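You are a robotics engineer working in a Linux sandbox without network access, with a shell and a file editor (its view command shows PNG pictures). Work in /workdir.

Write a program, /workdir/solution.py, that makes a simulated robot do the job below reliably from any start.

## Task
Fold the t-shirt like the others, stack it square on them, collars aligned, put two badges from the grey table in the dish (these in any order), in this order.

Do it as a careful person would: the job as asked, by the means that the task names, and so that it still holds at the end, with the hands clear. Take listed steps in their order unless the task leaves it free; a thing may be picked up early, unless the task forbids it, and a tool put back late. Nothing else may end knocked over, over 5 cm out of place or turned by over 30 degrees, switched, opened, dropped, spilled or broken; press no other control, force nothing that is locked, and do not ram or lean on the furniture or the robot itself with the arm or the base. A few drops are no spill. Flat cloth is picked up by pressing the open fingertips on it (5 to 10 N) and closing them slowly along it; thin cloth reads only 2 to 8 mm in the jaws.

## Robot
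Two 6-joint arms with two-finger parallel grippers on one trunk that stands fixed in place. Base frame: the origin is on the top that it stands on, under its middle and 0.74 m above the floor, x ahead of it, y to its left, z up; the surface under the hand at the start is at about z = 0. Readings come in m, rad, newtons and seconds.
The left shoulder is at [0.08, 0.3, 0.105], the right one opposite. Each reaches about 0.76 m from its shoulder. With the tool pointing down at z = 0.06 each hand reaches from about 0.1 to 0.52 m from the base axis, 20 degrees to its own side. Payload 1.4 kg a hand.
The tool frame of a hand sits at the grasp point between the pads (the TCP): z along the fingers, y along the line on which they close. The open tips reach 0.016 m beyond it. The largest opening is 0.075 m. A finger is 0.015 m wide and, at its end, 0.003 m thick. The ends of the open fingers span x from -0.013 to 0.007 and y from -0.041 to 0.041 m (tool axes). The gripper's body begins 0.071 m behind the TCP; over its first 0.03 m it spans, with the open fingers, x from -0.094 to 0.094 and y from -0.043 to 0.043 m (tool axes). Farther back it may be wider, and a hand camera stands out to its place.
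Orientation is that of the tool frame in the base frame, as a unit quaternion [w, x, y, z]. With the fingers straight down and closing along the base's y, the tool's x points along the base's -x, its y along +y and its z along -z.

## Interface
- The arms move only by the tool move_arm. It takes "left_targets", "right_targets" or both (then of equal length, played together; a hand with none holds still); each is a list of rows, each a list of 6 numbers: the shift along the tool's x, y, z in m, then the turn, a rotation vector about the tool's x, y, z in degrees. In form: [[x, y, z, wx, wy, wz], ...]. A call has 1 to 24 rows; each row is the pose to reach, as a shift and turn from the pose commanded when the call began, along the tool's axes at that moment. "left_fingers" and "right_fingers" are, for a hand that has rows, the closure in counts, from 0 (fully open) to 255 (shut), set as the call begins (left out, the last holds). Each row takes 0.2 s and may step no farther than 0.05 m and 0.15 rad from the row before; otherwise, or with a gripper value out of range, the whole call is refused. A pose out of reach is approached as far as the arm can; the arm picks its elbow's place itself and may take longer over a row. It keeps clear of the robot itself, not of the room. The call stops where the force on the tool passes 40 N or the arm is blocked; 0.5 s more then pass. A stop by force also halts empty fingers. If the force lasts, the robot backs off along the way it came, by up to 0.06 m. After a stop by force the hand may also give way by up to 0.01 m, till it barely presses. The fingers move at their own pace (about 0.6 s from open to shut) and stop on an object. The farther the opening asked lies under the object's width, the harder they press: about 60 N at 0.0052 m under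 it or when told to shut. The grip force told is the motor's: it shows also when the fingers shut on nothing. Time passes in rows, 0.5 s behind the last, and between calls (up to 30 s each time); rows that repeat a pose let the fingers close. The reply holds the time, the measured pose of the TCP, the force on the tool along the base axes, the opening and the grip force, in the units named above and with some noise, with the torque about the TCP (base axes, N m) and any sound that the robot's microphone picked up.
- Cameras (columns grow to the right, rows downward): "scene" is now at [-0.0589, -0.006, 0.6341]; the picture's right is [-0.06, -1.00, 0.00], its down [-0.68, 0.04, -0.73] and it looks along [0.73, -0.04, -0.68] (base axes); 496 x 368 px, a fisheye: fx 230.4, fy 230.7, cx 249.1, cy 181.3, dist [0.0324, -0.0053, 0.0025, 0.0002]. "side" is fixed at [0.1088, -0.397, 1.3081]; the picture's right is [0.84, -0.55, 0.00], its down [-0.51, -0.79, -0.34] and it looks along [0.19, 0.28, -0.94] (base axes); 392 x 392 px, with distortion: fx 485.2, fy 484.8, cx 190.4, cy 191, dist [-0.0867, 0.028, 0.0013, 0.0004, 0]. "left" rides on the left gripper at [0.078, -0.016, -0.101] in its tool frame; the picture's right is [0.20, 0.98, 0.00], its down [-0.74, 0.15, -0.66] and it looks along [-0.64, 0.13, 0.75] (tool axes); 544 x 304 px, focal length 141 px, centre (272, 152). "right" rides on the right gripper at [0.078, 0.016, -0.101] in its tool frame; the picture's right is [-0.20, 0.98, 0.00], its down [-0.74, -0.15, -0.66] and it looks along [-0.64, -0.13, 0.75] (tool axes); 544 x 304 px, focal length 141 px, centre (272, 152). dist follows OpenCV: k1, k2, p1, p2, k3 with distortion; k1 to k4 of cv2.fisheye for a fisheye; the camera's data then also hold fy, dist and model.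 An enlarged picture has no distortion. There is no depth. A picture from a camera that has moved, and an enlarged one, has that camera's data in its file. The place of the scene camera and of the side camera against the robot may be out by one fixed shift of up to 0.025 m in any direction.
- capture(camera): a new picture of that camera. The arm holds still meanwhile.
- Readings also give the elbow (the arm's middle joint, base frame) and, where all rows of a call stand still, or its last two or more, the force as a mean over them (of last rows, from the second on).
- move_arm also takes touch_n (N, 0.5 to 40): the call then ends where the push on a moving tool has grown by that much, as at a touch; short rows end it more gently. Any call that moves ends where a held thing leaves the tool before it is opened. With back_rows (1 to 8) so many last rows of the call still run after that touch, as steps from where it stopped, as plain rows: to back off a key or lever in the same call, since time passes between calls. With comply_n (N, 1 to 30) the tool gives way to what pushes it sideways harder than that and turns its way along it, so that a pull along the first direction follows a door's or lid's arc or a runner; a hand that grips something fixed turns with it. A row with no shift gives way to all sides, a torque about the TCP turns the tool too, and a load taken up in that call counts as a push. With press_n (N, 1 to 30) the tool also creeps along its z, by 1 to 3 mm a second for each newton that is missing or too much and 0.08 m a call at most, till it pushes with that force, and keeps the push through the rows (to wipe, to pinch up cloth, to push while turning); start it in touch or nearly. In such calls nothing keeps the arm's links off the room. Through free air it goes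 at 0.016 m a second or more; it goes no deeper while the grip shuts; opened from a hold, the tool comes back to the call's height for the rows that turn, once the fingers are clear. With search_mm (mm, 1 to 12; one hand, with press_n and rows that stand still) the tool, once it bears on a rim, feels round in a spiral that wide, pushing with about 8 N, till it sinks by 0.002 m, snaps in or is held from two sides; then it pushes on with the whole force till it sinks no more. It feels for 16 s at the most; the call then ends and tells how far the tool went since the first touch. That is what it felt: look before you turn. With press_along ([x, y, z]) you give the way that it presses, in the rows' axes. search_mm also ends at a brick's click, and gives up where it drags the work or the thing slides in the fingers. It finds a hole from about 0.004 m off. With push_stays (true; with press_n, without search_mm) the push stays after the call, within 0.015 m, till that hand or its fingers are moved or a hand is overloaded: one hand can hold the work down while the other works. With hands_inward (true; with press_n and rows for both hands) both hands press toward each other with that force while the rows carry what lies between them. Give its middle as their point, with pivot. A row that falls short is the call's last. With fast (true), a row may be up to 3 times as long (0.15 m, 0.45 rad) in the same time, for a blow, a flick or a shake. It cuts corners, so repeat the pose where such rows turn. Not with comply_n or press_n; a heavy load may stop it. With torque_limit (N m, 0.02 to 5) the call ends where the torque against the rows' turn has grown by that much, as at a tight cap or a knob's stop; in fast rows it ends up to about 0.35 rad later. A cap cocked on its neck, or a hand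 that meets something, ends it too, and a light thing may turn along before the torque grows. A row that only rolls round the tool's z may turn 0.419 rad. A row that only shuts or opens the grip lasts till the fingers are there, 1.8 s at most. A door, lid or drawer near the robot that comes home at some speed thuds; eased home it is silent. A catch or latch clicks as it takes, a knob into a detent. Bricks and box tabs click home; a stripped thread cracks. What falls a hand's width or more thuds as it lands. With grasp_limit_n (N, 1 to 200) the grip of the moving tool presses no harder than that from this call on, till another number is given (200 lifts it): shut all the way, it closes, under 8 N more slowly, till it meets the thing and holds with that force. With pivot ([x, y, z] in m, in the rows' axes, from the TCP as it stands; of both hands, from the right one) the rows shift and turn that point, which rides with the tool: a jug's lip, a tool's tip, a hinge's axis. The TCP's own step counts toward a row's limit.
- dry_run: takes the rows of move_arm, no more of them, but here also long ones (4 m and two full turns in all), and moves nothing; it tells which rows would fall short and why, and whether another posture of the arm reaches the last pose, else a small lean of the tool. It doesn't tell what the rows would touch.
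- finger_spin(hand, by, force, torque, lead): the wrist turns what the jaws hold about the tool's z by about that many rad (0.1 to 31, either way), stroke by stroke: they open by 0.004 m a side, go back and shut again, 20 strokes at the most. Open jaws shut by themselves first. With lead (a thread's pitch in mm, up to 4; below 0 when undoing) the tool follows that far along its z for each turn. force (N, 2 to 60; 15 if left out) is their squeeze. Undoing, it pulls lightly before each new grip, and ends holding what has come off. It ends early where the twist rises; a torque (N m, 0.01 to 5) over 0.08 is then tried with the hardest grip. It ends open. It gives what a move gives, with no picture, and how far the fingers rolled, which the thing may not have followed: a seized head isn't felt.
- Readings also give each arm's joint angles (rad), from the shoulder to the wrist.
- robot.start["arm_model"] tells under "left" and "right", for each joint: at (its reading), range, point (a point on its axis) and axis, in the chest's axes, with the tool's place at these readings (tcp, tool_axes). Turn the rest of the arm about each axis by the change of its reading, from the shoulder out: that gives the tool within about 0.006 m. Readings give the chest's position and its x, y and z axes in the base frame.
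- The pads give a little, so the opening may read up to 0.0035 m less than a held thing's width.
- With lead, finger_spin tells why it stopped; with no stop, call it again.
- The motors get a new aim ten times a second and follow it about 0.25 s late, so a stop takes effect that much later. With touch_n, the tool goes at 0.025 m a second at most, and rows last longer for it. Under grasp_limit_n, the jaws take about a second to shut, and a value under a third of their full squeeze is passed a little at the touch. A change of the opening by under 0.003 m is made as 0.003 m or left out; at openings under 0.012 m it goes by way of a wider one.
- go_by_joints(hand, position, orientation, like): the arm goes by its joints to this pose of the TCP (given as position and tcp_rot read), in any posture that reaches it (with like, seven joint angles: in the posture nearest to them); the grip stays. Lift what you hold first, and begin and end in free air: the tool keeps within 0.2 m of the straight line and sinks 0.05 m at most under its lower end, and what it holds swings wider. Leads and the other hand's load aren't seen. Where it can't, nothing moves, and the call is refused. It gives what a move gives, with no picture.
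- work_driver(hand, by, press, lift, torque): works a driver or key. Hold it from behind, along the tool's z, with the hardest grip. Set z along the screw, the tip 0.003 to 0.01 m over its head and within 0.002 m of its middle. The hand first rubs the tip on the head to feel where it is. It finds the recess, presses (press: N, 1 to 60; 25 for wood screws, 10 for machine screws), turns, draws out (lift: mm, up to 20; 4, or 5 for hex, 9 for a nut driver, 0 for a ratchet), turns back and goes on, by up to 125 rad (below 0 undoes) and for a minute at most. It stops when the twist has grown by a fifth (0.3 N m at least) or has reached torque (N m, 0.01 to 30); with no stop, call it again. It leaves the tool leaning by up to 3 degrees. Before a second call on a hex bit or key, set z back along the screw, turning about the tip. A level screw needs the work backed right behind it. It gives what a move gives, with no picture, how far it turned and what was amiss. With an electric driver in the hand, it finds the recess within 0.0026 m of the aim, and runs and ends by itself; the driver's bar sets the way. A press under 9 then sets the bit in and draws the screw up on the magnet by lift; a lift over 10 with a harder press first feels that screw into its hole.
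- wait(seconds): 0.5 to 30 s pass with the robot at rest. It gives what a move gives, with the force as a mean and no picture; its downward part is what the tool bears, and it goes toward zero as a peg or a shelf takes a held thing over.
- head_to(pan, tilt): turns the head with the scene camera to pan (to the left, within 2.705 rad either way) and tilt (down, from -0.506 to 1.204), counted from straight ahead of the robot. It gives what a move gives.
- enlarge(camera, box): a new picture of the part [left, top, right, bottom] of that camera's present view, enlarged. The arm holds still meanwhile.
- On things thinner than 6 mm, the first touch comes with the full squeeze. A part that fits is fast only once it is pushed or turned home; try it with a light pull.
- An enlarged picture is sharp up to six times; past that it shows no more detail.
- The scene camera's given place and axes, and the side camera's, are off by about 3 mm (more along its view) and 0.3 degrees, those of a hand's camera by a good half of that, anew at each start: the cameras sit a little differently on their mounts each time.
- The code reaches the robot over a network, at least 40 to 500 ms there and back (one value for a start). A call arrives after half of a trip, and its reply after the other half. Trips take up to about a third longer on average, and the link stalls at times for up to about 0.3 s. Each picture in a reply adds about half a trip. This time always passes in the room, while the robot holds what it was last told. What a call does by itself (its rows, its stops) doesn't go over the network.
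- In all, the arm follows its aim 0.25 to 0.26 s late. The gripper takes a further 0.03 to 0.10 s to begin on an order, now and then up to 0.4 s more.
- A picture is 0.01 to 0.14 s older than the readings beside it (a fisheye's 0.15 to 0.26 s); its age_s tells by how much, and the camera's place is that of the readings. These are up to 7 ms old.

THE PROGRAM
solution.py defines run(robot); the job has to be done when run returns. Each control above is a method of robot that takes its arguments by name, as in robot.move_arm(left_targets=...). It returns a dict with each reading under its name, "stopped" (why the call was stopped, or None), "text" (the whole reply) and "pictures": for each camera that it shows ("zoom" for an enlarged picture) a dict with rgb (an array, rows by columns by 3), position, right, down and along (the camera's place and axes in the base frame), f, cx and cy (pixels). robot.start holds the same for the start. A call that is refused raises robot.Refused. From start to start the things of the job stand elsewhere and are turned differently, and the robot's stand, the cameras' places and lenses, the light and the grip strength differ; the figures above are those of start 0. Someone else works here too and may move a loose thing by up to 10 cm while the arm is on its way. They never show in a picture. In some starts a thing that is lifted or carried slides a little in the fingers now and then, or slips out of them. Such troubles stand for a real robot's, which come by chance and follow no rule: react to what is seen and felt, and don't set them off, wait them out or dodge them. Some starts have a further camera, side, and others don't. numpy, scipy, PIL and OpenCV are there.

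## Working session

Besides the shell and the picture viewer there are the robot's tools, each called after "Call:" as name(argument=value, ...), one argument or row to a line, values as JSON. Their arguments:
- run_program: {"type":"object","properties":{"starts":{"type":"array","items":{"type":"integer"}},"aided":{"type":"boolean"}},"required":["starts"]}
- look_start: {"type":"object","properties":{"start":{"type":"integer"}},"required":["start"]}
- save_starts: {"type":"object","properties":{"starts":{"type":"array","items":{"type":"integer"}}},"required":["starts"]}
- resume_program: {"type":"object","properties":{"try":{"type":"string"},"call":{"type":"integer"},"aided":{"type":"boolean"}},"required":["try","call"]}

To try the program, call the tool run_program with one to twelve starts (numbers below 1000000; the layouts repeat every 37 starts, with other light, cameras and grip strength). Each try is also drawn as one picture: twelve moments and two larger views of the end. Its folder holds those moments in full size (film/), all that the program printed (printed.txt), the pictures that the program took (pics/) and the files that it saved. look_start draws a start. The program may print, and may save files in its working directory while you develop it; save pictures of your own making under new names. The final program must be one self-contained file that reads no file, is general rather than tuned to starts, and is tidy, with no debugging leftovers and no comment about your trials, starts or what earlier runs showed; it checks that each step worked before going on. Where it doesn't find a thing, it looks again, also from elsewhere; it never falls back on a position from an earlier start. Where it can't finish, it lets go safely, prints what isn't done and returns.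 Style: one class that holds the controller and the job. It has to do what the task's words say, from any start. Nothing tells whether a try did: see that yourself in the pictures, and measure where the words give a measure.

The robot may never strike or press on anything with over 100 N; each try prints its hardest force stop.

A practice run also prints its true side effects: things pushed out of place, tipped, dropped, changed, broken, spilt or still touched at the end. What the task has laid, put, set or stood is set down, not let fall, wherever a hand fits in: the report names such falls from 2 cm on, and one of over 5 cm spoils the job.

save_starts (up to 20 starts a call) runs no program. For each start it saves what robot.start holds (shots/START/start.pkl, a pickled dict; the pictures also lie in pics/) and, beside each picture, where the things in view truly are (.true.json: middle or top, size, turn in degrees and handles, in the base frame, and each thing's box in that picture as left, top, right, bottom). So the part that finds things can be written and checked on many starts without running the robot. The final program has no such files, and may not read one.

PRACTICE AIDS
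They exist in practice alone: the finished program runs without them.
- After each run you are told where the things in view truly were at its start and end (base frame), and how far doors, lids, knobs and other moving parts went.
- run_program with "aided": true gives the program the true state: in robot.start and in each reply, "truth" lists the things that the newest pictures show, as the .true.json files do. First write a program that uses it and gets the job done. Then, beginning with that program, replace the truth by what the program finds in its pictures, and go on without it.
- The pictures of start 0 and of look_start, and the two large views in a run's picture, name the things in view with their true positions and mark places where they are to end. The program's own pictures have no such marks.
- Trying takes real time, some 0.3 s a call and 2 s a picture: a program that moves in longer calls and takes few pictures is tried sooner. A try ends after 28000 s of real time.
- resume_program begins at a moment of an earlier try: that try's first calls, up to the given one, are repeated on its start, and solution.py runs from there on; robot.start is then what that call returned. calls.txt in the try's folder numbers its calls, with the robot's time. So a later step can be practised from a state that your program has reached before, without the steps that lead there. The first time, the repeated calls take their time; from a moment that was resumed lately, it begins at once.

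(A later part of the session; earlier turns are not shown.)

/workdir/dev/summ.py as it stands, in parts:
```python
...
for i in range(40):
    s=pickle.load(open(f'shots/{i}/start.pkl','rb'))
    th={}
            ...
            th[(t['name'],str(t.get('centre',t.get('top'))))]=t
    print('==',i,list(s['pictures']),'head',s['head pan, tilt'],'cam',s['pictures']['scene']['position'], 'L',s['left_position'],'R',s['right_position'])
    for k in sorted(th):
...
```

View /workdir/v/scene_a.png

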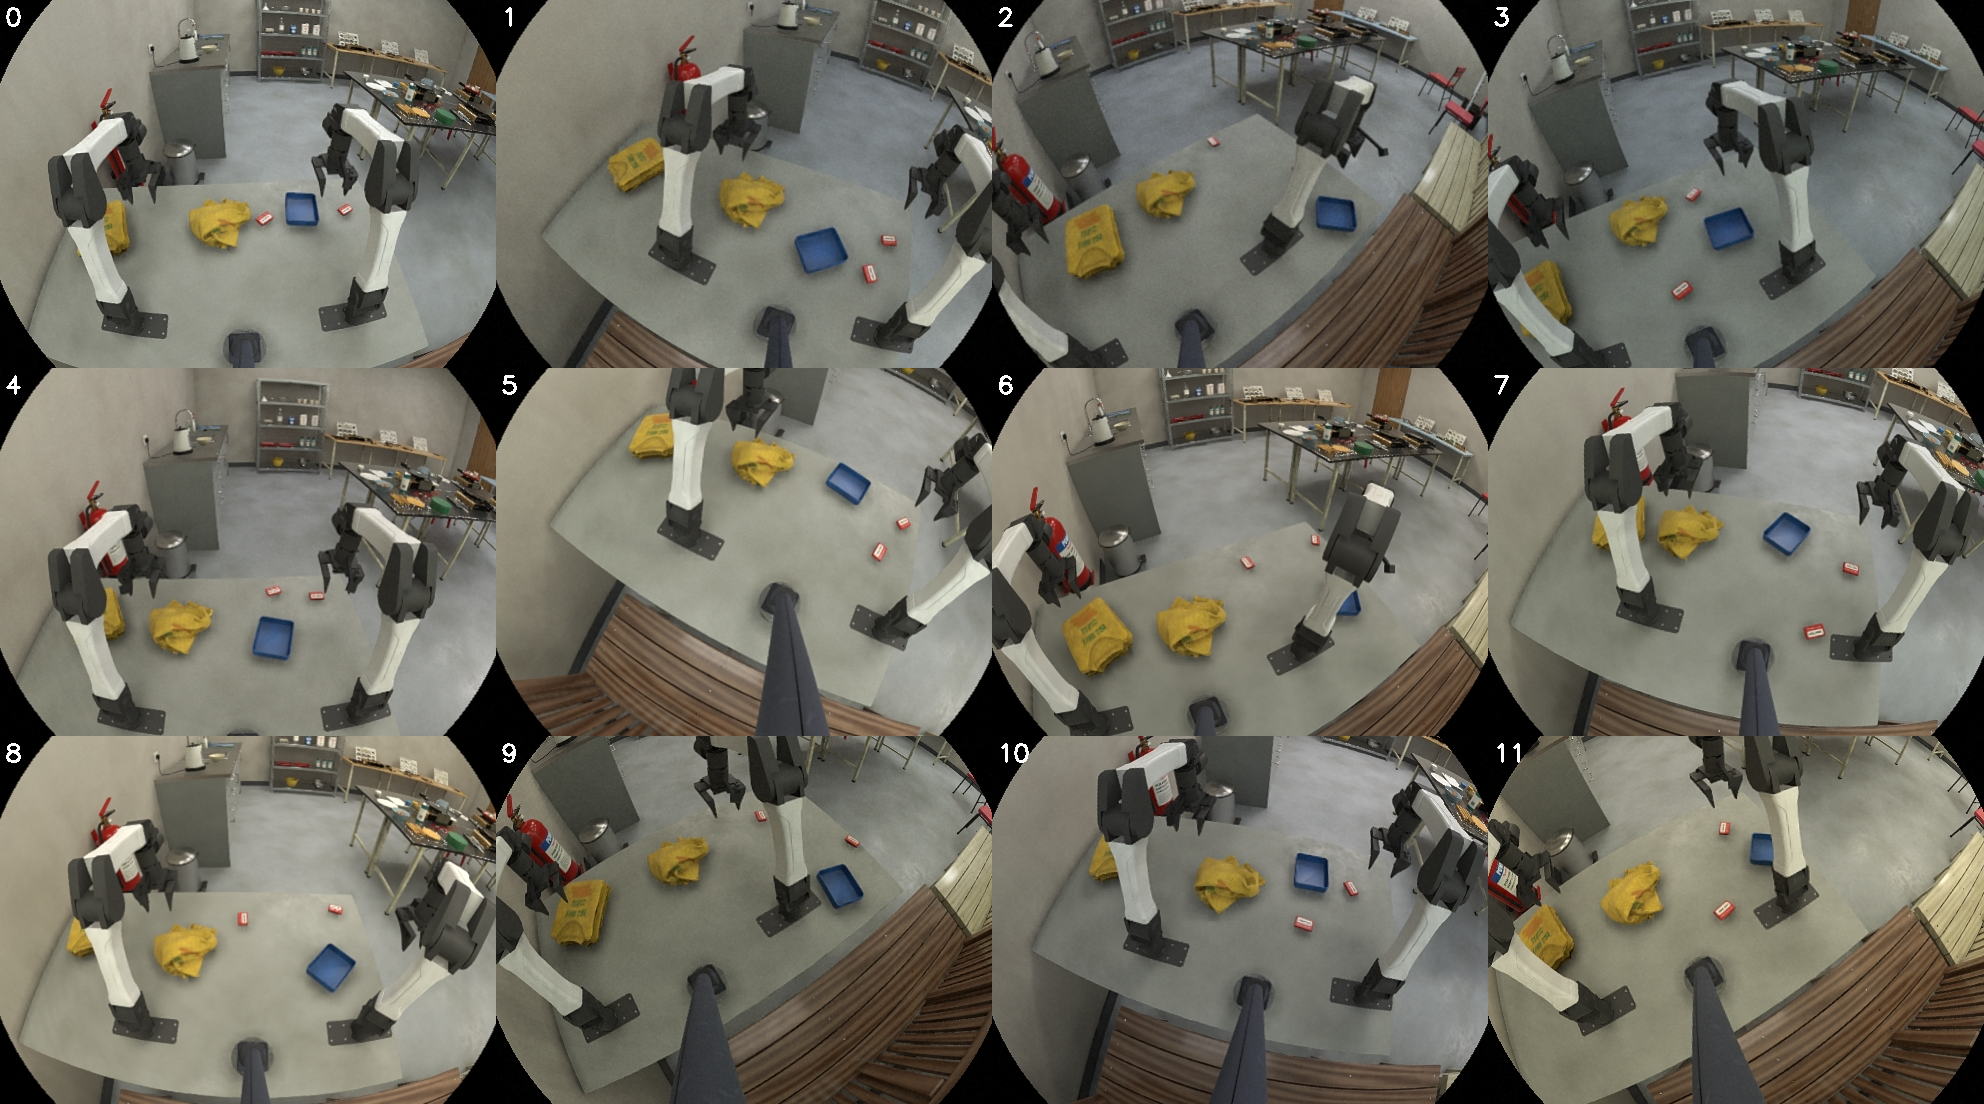

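View /workdir/v/scene_c.png

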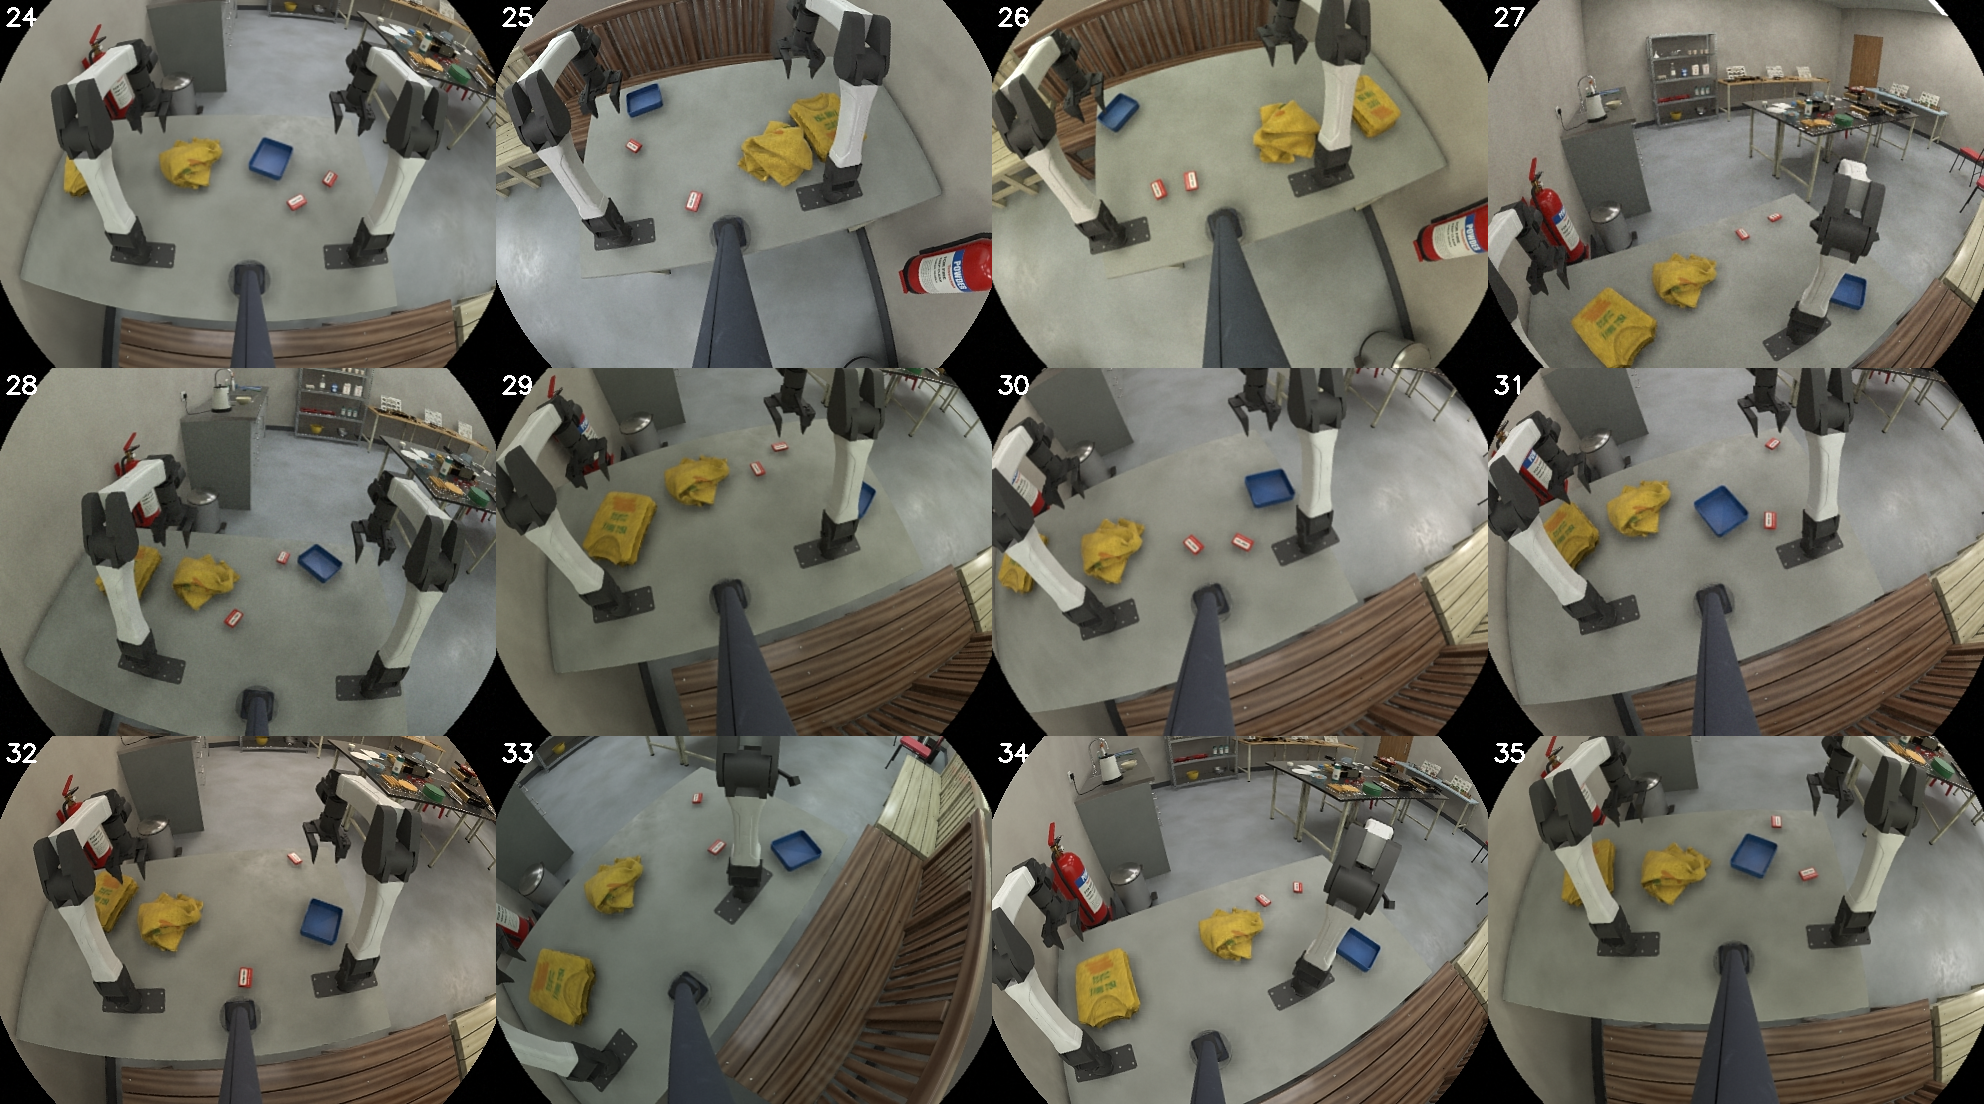

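```bash
cd /workdir; cat > dev/summ2.py <<'E'
import pickle, json, glob, numpy as np
ref=None
for i in range(37):
    t=[t for f in glob.glob(f'shots/{i}/pics/*.true.json') for t in json.load(open(f))['things'] if t['name']=='yellow t-shirt'][0]
    P=np.array(t['own_corners']+[t['neck']])-np.array(t['centre'])
    if ref is None: ref=P
    H=ref[:,:2].T@P[:,:2]
    a=np.arctan2(H[0,1]-H[1,0],H[0,0]+H[1,1])
    R=np.array([[np.cos(a),-np.sin(a)],[np.sin(a),np.cos(a)]])
    print(i,round(np.degrees(a)),np.round(np.abs(ref[:,:2]@R.T-P[:,:2]).max(),3), list(t))
E
python3 dev/summ2.py
cat > dev/geo.py <<'E'
import numpy as np, cv2
def project(p,P):
    P=np.asarray(P,float)
    d=P-np.asarray(p['position'])
    x=d@np.asarray(p['right']);y=d@np.asarray(p['down']);z=d@np.asarray(p['along'])
    f=p['f'];fy=p.get('fy',f);m=p.get('model')
    if m=='fisheye':
        r=np.hypot(x,y);th=np.arctan2(r,z);k=p['dist'];t2=th*th
        td=th*(1+t2*(k[0]+t2*(k[1]+t2*(k[2]+t2*k[3]))))
        s=td/np.maximum(r,1e-9);u=x*s;v=y*s
    else:
        z=np.where(z>1e-3,z,1e-3)
        u=x/z;v=y/z
        if m=='radial':
            k1,k2,p1,p2,k3=p['dist'];r2=u*u+v*v;g=1+r2*(k1+r2*(k2+r2*k3))
            u,v=u*g+2*p1*u*v+p2*(r2+2*u*u),v*g+p1*(r2+2*v*v)+2*p2*u*v
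    return np.stack([u*f+p['cx'],v*fy+p['cy']],-1)
def ortho(p,x0,x1,y0,y1,res,z=0.0):
    xs=np.arange(x1,x0,-res);ys=np.arange(y1,y0,-res)
    X,Y=np.meshgrid(xs,ys,indexing='ij')
    uv=project(p,np.stack([X,Y,np.full_like(X,z)],-1)).astype(np.float32)
    return cv2.remap(p['rgb'],uv[...,0]-0.5,uv[...,1]-0.5,cv2.INTER_CUBIC)
E
cat > dev/mont2.py <<'E'
import pickle, numpy as np, cv2,sys
sys.path.insert(0,'dev')
from geo import *
for name,rg in (('a',range(0,20)),('b',range(20,37))):
    ims=[]
    for i in rg:
        s=pickle.load(open(f'shots/{i}/start.pkl','rb'))
        im=ortho(s['pictures']['side'],-0.3,0.8,-0.9,1.0,0.004)[:,:,::-1].copy()
        for x in np.arange(-0.2,0.8,0.2): cv2.line(im,(0,int((0.8-x)/0.004)),(8,int((0.8-x)/0.004)),(0,255,255))
        cv2.putText(im,str(i),(5,25),0,0.8,(255,255,255),2)
        ims.append(im)
    while len(ims)%4: ims.append(ims[-1]*0)
    m=np.vstack([np.hstack(ims[r*4:r*4+4]) for r in range(len(ims)//4)])
    cv2.imwrite(f'v/side_{name}.png',m)
E
python3 dev/mont2.py
```

```text
0 0 0.0 ['name', 'centre', 'corners', 'top_z', 'own_corners', 'lies_open', 'neck', 'box']
1 7 0.001 ['name', 'centre', 'corners', 'top_z', 'own_corners', 'lies_open', 'neck', 'box']
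2 -29 0.001 ['name', 'centre', 'corners', 'top_z', 'own_corners', 'lies_open', 'neck', 'box']
3 -13 0.001 ['name', 'centre', 'corners', 'top_z', 'own_corners', 'lies_open', 'neck', 'box']
4 -6 0.001 ['name', 'centre', 'corners', 'top_z', 'own_corners', 'lies_open', 'neck', 'box']
5 3 0.001 ['name', 'centre', 'corners', 'top_z', 'own_corners', 'lies_open', 'neck', 'box']
6 -19 0.001 ['name', 'centre', 'corners', 'top_z', 'own_corners', 'lies_open', 'neck', 'box']
7 -15 0.001 ['name', 'centre', 'corners', 'top_z', 'own_corners', 'lies_open', 'neck', 'box']
8 2 0.001 ['name', 'centre', 'corners', 'top_z', 'own_corners', 'lies_open', 'neck', 'box']
9 -19 0.001 ['name', 'centre', 'corners', 'top_z', 'own_corners', 'lies_open', 'neck', 'box']
10 -22 0.001 ['name', 'centre', 'corners', 'top_z', 'own_corners', 'lies_open', 'neck', 'box']
11 4 0.001 ['name', 'centre', 'corners', 'top_z', 'own_corners', 'lies_open', 'neck', 'box']
12 -29 0.001 ['name', 'centre', 'corners', 'top_z', 'own_corners', 'lies_open', 'neck', 'box']
13 -15 0.001 ['name', 'centre', 'corners', 'top_z', 'own_corners', 'lies_open', 'neck', 'box']
14 -29 0.001 ['name', 'centre', 'corners', 'top_z', 'own_corners', 'lies_open', 'neck', 'box']
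15 -21 0.001 ['name', 'centre', 'corners', 'top_z', 'own_corners', 'lies_open', 'neck', 'box']
16 -3 0.004 ['name', 'centre', 'corners', 'top_z', 'own_corners', 'lies_open', 'neck', 'box']
17 -7 0.001 ['name', 'centre', 'corners', 'top_z', 'own_corners', 'lies_open', 'neck', 'box']
18 -15 0.001 ['name', 'centre', 'corners', 'top_z', 'own_corners', 'lies_open', 'neck', 'box']
19 9 0.001 ['name', 'centre', 'corners', 'top_z', 'own_corners', 'lies_open', 'neck', 'box']
20 -14 0.001 ['name', 'centre', 'corners', 'top_z', 'own_corners', 'lies_open', 'neck', 'box']
21 174 0.001 ['name', 'centre', 'corners', 'top_z', 'own_corners', 'lies_open', 'neck', 'box']
22 -23 0.001 ['name', 'centre', 'corners', 'top_z', 'own_corners', 'lies_open', 'neck', 'box']
23 -38 0.001 ['name', 'centre', 'corners', 'top_z', 'own_corners', 'lies_open', 'neck', 'box']
24 9 0.001 ['name', 'centre', 'corners', 'top_z', 'own_corners', 'lies_open', 'neck', 'box']
25 149 0.001 ['name', 'centre', 'corners', 'top_z', 'own_corners', 'lies_open', 'neck', 'box']
26 177 0.001 ['name', 'centre', 'corners', 'top_z', 'own_corners', 'lies_open', 'neck', 'box']
27 -29 0.001 ['name', 'centre', 'corners', 'top_z', 'own_corners', 'lies_open', 'neck', 'box']
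28 -24 0.002 ['name', 'centre', 'corners', 'top_z', 'own_corners', 'lies_open', 'neck', 'box']
29 -12 0.001 ['name', 'centre', 'corners', 'top_z', 'own_corners', 'lies_open', 'neck', 'box']
30 -24 0.001 ['name', 'centre', 'corners', 'top_z', 'own_corners', 'lies_open', 'neck', 'box']
31 -7 0.001 ['name', 'centre', 'corners', 'top_z', 'own_corners', 'lies_open', 'neck', 'box']
32 -13 0.001 ['name', 'centre', 'corners', 'top_z', 'own_corners', 'lies_open', 'neck', 'box']
33 -35 0.001 ['name', 'centre', 'corners', 'top_z', 'own_corners', 'lies_open', 'neck', 'box']
34 -22 0.001 ['name', 'centre', 'corners', 'top_z', 'own_corners', 'lies_open', 'neck', 'box']
35 -25 0.001 ['name', 'centre', 'corners', 'top_z', 'own_corners', 'lies_open', 'neck', 'box']
36 -11 0.001 ['name', 'centre', 'corners', 'top_z', 'own_corners', 'lies_open', 'neck', 'box']
```

View /workdir/v/side_a.png

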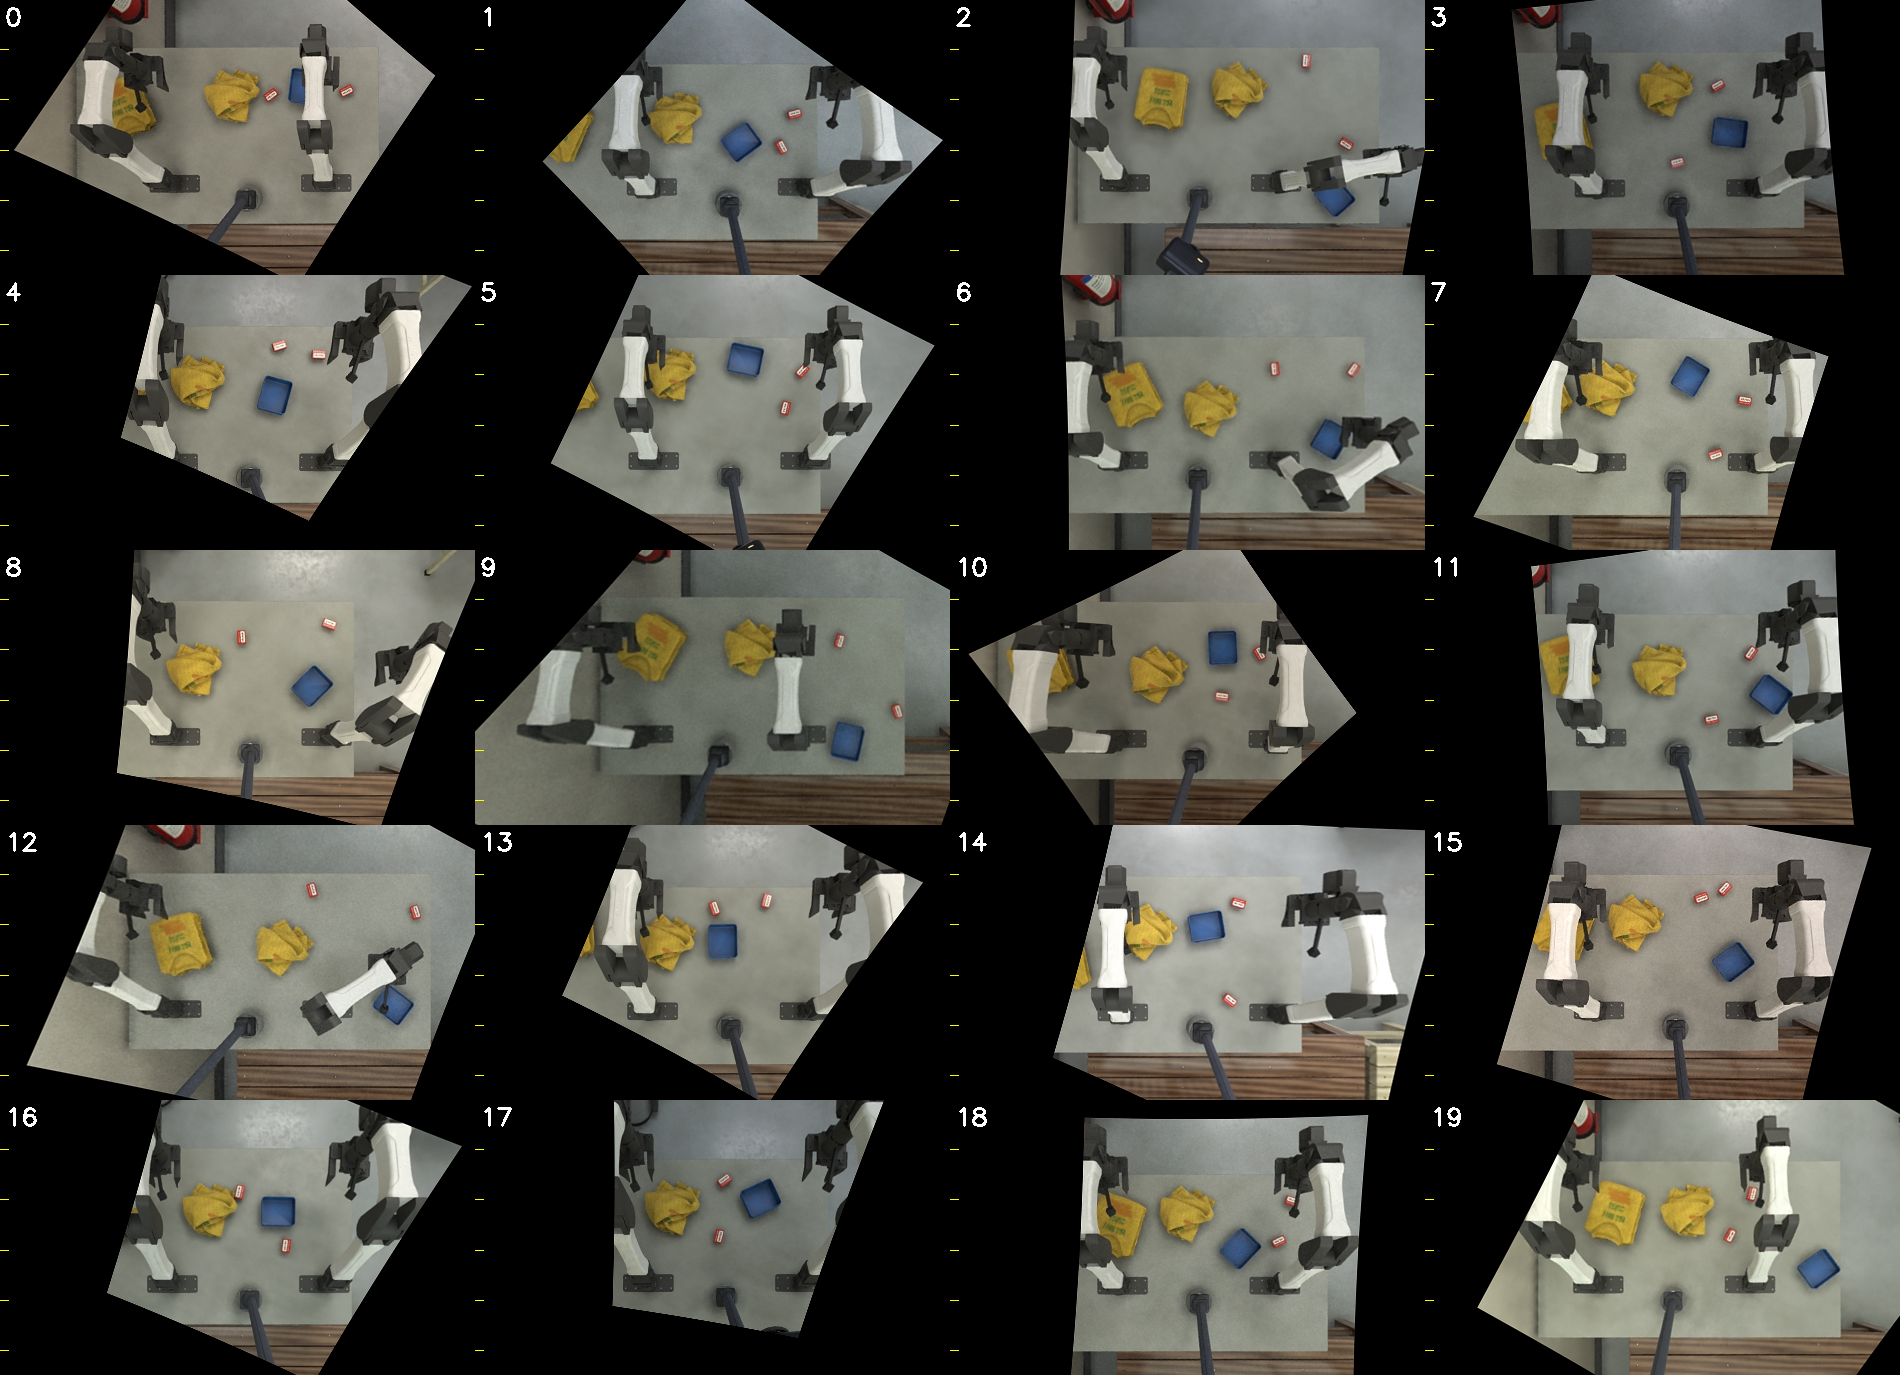

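```bash
cd /workdir; cat > solution.py <<'E'
import time, numpy as np, pickle
def show(tag,r,t0):
    print('---',tag,'real',round(time.time()-t0,2),'pics',{k:v['rgb'].shape for k,v in r.get('pictures',{}).items()},'stopped',r.get('stopped'))
    print(r['text'])
    print([k for k in r])
def run(robot):
    print([a for a in dir(robot) if not a.startswith('_')])
    t=time.time(); r=robot.head_to(pan=0.0,tilt=1.0); show('head',r,t)
    t=time.time(); r=robot.capture(camera='scene'); show('cap',r,t)
    t=time.time(); r=robot.enlarge(camera='scene',box=[250,100,370,190]); show('enl',r,t)
    print({k:v for k,v in r['pictures']['zoom'].items() if k!='rgb'})
    t=time.time(); r=robot.enlarge(camera='scene',box=[100,60,400,300]); show('enl',r,t)
    print({k:v for k,v in r['pictures']['zoom'].items() if k!='rgb'})
    t=time.time(); r=robot.enlarge(camera='side',box=[100,100,300,300]); show('enl',r,t)
    print({k:v for k,v in r['pictures']['zoom'].items() if k!='rgb'})
    rows=[[0.01*i,0,-0.005*i,0,0,0] for i in range(1,11)]
    t=time.time(); r=robot.move_arm(left_targets=rows); show('move',r,t)
    t=time.time(); r=robot.dry_run(left_targets=[[0,0,-0.3,0,0,0]]); print(r)
    t=time.time(); r=robot.wait(seconds=5); show('wait',r,t)
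    t=time.time(); r=robot.move_arm(left_targets=[[0,0,0,0,0,0]]*20); show('move',r,t)
    t=time.time(); r=robot.enlarge(camera='scene',box=[120,110,240,210]); show('enl',r,t)
    t=time.time(); r=robot.capture(camera='left'); show('cap',r,t)
    print(r.get('truth'))
E
```

```text
(no output)
```

Call:
run_program(
  starts=[12],
  aided=true,
)

```text
start 12: the program ran to its end; ended at 17 s after 11 calls; force stops 0; side effects: none; picture: runs/004_start12/film.png
truly, at the start (base frame, m): yellow t-shirt middle [0.301, -0.118, 0.022], its own corners (two of the hem, then the upper outer ends) [[0.356, -0.109, 0.003], [0.296, -0.122, 0.002], [0.286, -0.049, 0.001], [0.312, -0.24, 0.002]], the middle of its top edge [0.247, -0.139, 0.002], 22% lying open; badge middle [0.528, -0.241, 0.008], turned 14.0 degrees; badge dish top [0.079, -0.559, 0.004], turned 53.0 degrees; badge middle [0.442, -0.646, 0.008], turned 17.0 degrees; folded yellow t-shirt middle [0.309, 0.256, 0.052], turned 106.0 degrees; folded yellow t-shirt middle [0.304, 0.249, 0.031], turned 107.0 degrees; folded yellow t-shirt middle [0.307, 0.254, 0.01], turned 104.0 degrees; dish middle [0.079, -0.559, 0.015], turned 53.0 degrees
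truly, at the end (base frame, m): yellow t-shirt middle [0.301, -0.118, 0.022], its own corners (two of the hem, then the upper outer ends) [[0.356, -0.109, 0.003], [0.296, -0.122, 0.002], [0.286, -0.049, 0.001], [0.312, -0.24, 0.002]], the middle of its top edge [0.247, -0.139, 0.002], 22% lying open; badge middle [0.528, -0.241, 0.008], turned 14.0 degrees; badge dish top [0.079, -0.559, 0.004], turned 53.0 degrees; badge middle [0.442, -0.646, 0.008], turned 17.0 degrees; folded yellow t-shirt middle [0.309, 0.256, 0.052], turned 106.0 degrees; folded yellow t-shirt middle [0.304, 0.249, 0.031], turned 107.0 degrees; dish middle [0.079, -0.559, 0.015], turned 53.0 degrees; folded yellow t-shirt middle [0.307, 0.254, 0.01], turned 104.0 degrees
ht_wrist_torque: [0.03, 0.02, -0.02]
right_finger_gap: 0.0749
right_gripper_force: 0.0
right_joint angles: [-1.03, 0.021, 0.0, 1.782, 1.344, 1.578, -1.028]
right_elbow: [0.0731, -0.322, 0.3691]
left joints allow a turn about the tool's z of: [2.094, -2.094]
chest position: [-0.0001, 0.0002, 0.105]
chest axes: [[1.0, 0.0, 0.0], [0.0, 1.0, 0.0], [0.0, 0.0, 1.0]]
head pan, tilt: [-0.002, 0.998]
['stopped', 'text', 'time_s', 'left_position', 'left_tcp_rot', 'left_force', 'left_mean force', 'left_wrist_torque', 'left_finger_gap', 'left_gripper_force', 'left_joint angles', 'left_elbow', 'right_position', 'right_tcp_rot', 'right_force', 'right_mean force', 'right_wrist_torque', 'right_finger_gap', 'right_gripper_force', 'right_joint angles', 'right_elbow', "left joints allow a turn about the tool's z of", 'chest position', 'chest axes', 'head pan, tilt', 'truth', 'pictures']
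--- enl real 0.75 pics {'zoom': (496, 496, 3)} stopped None
3.58 times; it has an f, cx and cy of its own
['stopped', 'text', '3.58 times; it has an f, cx and cy of its own', 'truth', 'pictures']
--- cap real 0.41 pics {'left': (304, 544, 3)} stopped None
taken
['stopped', 'text', 'taken', 'truth', 'pictures']
[{'name': 'yellow t-shirt', 'centre': [0.301, -0.118, 0.022], 'corners': [[0.19, -0.119, 0.011], [0.323, -0.245, 0.005], [0.412, -0.131, 0.015], [0.324, -0.025, 0.016]], 'top_z': 0.065, 'own_corners': [[0.356, -0.109, 0.003], [0.296, -0.122, 0.002], [0.286, -0.049, 0.001], [0.312, -0.24, 0.002]], 'lies_open': 0.22, 'neck': [0.247, -0.139, 0.002]}, {'name': 'badge', 'centre': [0.528, -0.241, 0.008], 'size': [0.054, 0.034, 0.016], 'yaw': 14.0, 'tilt': 0, 'foot_top_z': [0.0, 0.016]}, {'name': 'badge dish', 'top': [0.079, -0.559, 0.004], 'size': [0.124, 0.104], 'yaw': 53.0}, {'name': 'badge', 'centre': [0.442, -0.646, 0.008], 'size': [0.054, 0.034, 0.016], 'yaw': 17.0, 'tilt': 0, 'foot_top_z': [0.0, 0.016]}, {'name': 'folded yellow t-shirt', 'centre': [0.309, 0.256, 0.052], 'size': [0.189, 0.229, 0.021], 'yaw': 106.0, 'tilt': 0, 'foot_top_z': [0.042, 0.062]}, {'name': 'folded yellow t-shirt', 'centre': [0.304, 0.249, 0.031], 'size': [0.189, 0.229, 0.021], 'yaw': 107.0, 'tilt': 0, 'foot_top_z': [0.018, 0.043]}, {'name': 'dish', 'centre': [0.079, -0.559, 0.015], 'size': [0.13, 0.11, 0.03], 'yaw': 53.0, 'tilt': 0, 'foot_top_z': [0.0, 0.03]}, {'name': 'folded yellow t-shirt', 'centre': [0.307, 0.254, 0.01], 'size': [0.189, 0.229, 0.021], 'yaw': 104.0, 'tilt': 0, 'foot_top_z': [-0.002, 0.022]}]
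```

```bash
cd /workdir; ls -R runs/004_start12; cat runs/004_start12/calls.txt; cut -c1-600 runs/004_start12/printed.txt | grep -v '^right_\|^chest'
```

```text
runs/004_start12:
calls.txt
film
film.png
pics
printed.txt
solution.py

runs/004_start12/film:
00_0s.png
01_0s.png
02_2s.png
03_2s.png
04_2s.png
05_12s.png
06_12s.png
07_17s.png
08_17s.png
09_17s.png
10_17s.png
11_17s.png

runs/004_start12/pics:
000_left.json
000_left.png
000_right.json
000_right.png
000_scene.json
000_scene.png
000_side.json
000_side.png
002_scene.json
002_scene.png
003_zoom.json
003_zoom.png
004_zoom.json
004_zoom.png
005_zoom.json
005_zoom.png
011_zoom.json
011_zoom.png
012_left.json
012_left.png
1 1.5 s head_to
2 1.7 s capture
3 2.1 s enlarge
4 2.4 s enlarge
5 2.7 s enlarge
6 5.6 s move_arm
7 5.8 s dry_run
8 11.5 s wait
9 16.2 s move_arm
10 16.4 s enlarge
11 16.8 s capture
['Refused', 'start']
--- head real 0.99 pics {} stopped None
time_s: 1.5
left_position: [0.3994, 0.2976, 0.1214]
left_tcp_rot: [0.004, -0.003, 1.0, -0.003]
left_force: [-0.2, -0.2, -0.3]
left_wrist_torque: [0.02, 0.0, 0.02]
left_finger_gap: 0.0749
left_gripper_force: 0.1
left_joint angles: [0.003, 0.429, 0.0, 1.314, 1.391, 1.566, 0.009]
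left_elbow: [0.1899, 0.3, 0.345]
head pan, tilt: [-0.002, 0.998]
['stopped', 'text', 'time_s', 'left_position', 'left_tcp_rot', 'left_force', 'left_wrist_torque', 'left_finger_gap', 'left_gripper_force', 'left_joint angles', 'left_elbow', 'right_position', 'right_tcp_rot', 'right_force', 'right_wrist_torque', 'right_finger_gap', 'right_gripper_force', 'right_joint angles', 'right_elbow', 'chest position', 'chest axes', 'head pan, tilt', 'truth', 'pictures']
--- cap real 1.01 pics {'scene': (368, 496, 3)} stopped None
taken
['stopped', 'text', 'taken', 'truth', 'pictures']
--- enl real 0.82 pics {'zoom': (496, 496, 3)} stopped None
3.62 times; it has an f, cx and cy of its own
['stopped', 'text', '3.62 times; it has an f, cx and cy of its own', 'truth', 'pictures']
{'position': array([-7.670e-02, -2.000e-04,  6.109e-01]), 'right': array([-0.0018, -1.    ,  0.    ]), 'down': array([-0.8409,  0.0015, -0.5411]), 'along': array([ 0.5411, -0.001 , -0.8409]), 'f': 834.1, 'cx': -3.3, 'cy': 398.4, 'age_s': 0.186}
--- enl real 0.84 pics {'zoom': (496, 496, 3)} stopped None
1.29 times; it has an f, cx and cy of its own
['stopped', 'text', '1.29 times; it has an f, cx and cy of its own', 'truth', 'pictures']
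{'position': array([-7.670e-02, -2.000e-04,  6.109e-01]), 'right': array([-0.0018, -1.    ,  0.    ]), 'down': array([-0.8409,  0.0015, -0.5411]), 'along': array([ 0.5411, -0.001 , -0.8409]), 'f': 297.3, 'cx': 245.9, 'cy': 250.4, 'age_s': 0.194}
--- enl real 0.49 pics {'zoom': (392, 392, 3)} stopped None
1.93 times; it has an f, cx and cy of its own
['stopped', 'text', '1.93 times; it has an f, cx and cy of its own', 'truth', 'pictures']
{'position': array([ 0.1821, -0.4747,  1.1363]), 'right': array([ 0.9322, -0.362 ,  0.    ]), 'down': array([-0.3496, -0.9001, -0.2601]), 'along': array([ 0.0942,  0.2425, -0.9656]), 'f': 662.3, 'cx': 176.9, 'cy': 178.3, 'age_s': 0.058}
--- move real 1.51 pics {} stopped None
time_s: 5.6
left_position: [0.3012, 0.2976, 0.1702]
left_tcp_rot: [0.004, -0.003, 1.0, -0.003]
left_force: [3.6, 0.7, 0.8]
left_wrist_torque: [-0.03, -0.06, -0.01]
left_finger_gap: 0.0749
left_gripper_force: 0.1
left_joint angles: [0.003, 0.054, 0.0, 1.588, 1.489, 1.566, 0.009]
left_elbow: [0.0939, 0.3001, 0.3691]
left joints allow a turn about the tool's z of: [2.094, -2.094]
head pan, tilt: [-0.002, 0.998]
['stopped', 'text', 'time_s', 'left_position', 'left_tcp_rot', 'left_force', 'left_wrist_torque', 'left_finger_gap', 'left_gripper_force', 'left_joint angles', 'left_elbow', 'right_position', 'right_tcp_rot', 'right_force', 'right_wrist_torque', 'right_finger_gap', 'right_gripper_force', 'right_joint angles', 'right_elbow', "left joints allow a turn about the tool's z of", 'chest position', 'chest axes', 'head pan, tilt', 'truth', 'pictures']
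{'stopped': None, 'text': 'left hand would fall short: row 1 (row 1: joint 4 at its end (1 is at the shoulder); short by 0.291 m and 0.0 rad; no clear posture reaches the last pose from here)', 'left hand would fall short': 'row 1 (row 1: joint 4 at its end (1 is at the shoulder); short by 0.291 m and 0.0 rad; no clear posture reaches the last pose from here)', 'truth': [{'name': 'yellow t-shirt', 'centre': [0.301, -0.118, 0.022], 'corners': [[0.19, -0.119, 0.011], [0.323, -0.245, 0.005], [0.412, -0.131, 0.015], [0.324, -0.025, 0.016]], 'top_z': 0.065, 'own_corners': [[0.356, -0.109, 0.003], [
--- wait real 2.43 pics {} stopped None
time_s: 11.5
left_position: [0.301, 0.2976, 0.1701]
left_tcp_rot: [0.004, -0.003, 1.0, -0.003]
left_force: [2.3, -0.1, 0.8]
left_mean force: [2.92, -0.01, 1.39]
left_wrist_torque: [0.04, -0.01, 0.0]
left_finger_gap: 0.0749
left_gripper_force: 0.1
left_joint angles: [0.003, 0.054, 0.0, 1.59, 1.489, 1.566, 0.009]
left_elbow: [0.0939, 0.3001, 0.3691]
head pan, tilt: [-0.002, 0.998]
['stopped', 'text', 'time_s', 'left_position', 'left_tcp_rot', 'left_force', 'left_mean force', 'left_wrist_torque', 'left_finger_gap', 'left_gripper_force', 'left_joint angles', 'left_elbow', 'right_position', 'right_tcp_rot', 'right_force', 'right_mean force', 'right_wrist_torque', 'right_finger_gap', 'right_gripper_force', 'right_joint angles', 'right_elbow', 'chest position', 'chest axes', 'head pan, tilt', 'truth', 'pictures']
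--- move real 2.65 pics {} stopped None
time_s: 16.2
left_position: [0.3009, 0.2976, 0.1701]
left_tcp_rot: [0.004, -0.003, 1.0, -0.003]
left_force: [1.1, 0.0, -0.1]
left_mean force: [2.17, -0.01, 0.88]
left_wrist_torque: [0.0, -0.02, 0.0]
left_finger_gap: 0.0749
left_gripper_force: 0.1
left_joint angles: [0.003, 0.054, 0.0, 1.59, 1.489, 1.566, 0.009]
left_elbow: [0.0939, 0.3001, 0.3691]
left joints allow a turn about the tool's z of: [2.094, -2.094]
head pan, tilt: [-0.002, 0.998]
['stopped', 'text', 'time_s', 'left_position', 'left_tcp_rot', 'left_force', 'left_mean force', 'left_wrist_torque', 'left_finger_gap', 'left_gripper_force', 'left_joint angles', 'left_elbow', 'right_position', 'right_tcp_rot', 'right_force', 'right_mean force', 'right_wrist_torque', 'right_finger_gap', 'right_gripper_force', 'right_joint angles', 'right_elbow', "left joints allow a turn about the tool's z of", 'chest position', 'chest axes', 'head pan, tilt', 'truth', 'pictures']
--- enl real 0.75 pics {'zoom': (496, 496, 3)} stopped None
3.58 times; it has an f, cx and cy of its own
['stopped', 'text', '3.58 times; it has an f, cx and cy of its own', 'truth', 'pictures']
--- cap real 0.41 pics {'left': (304, 544, 3)} stopped None
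taken
['stopped', 'text', 'taken', 'truth', 'pictures']
[{'name': 'yellow t-shirt', 'centre': [0.301, -0.118, 0.022], 'corners': [[0.19, -0.119, 0.011], [0.323, -0.245, 0.005], [0.412, -0.131, 0.015], [0.324, -0.025, 0.016]], 'top_z': 0.065, 'own_corners': [[0.356, -0.109, 0.003], [0.296, -0.122, 0.002], [0.286, -0.049, 0.001], [0.312, -0.24, 0.002]], 'lies_open': 0.22, 'neck': [0.247, -0.139, 0.002]}, {'name': 'badge', 'centre': [0.528, -0.241, 0.008], 'size': [0.054, 0.034, 0.016], 'yaw': 14.0, 'tilt': 0, 'foot_top_z': [0.0, 0.016]}, {'name': 'badge dish', 'top': [0.079, -0.559, 0.004], 'size': [0.124, 0.104], 'yaw': 53.0}, {'name': 'badge', 'cen
```

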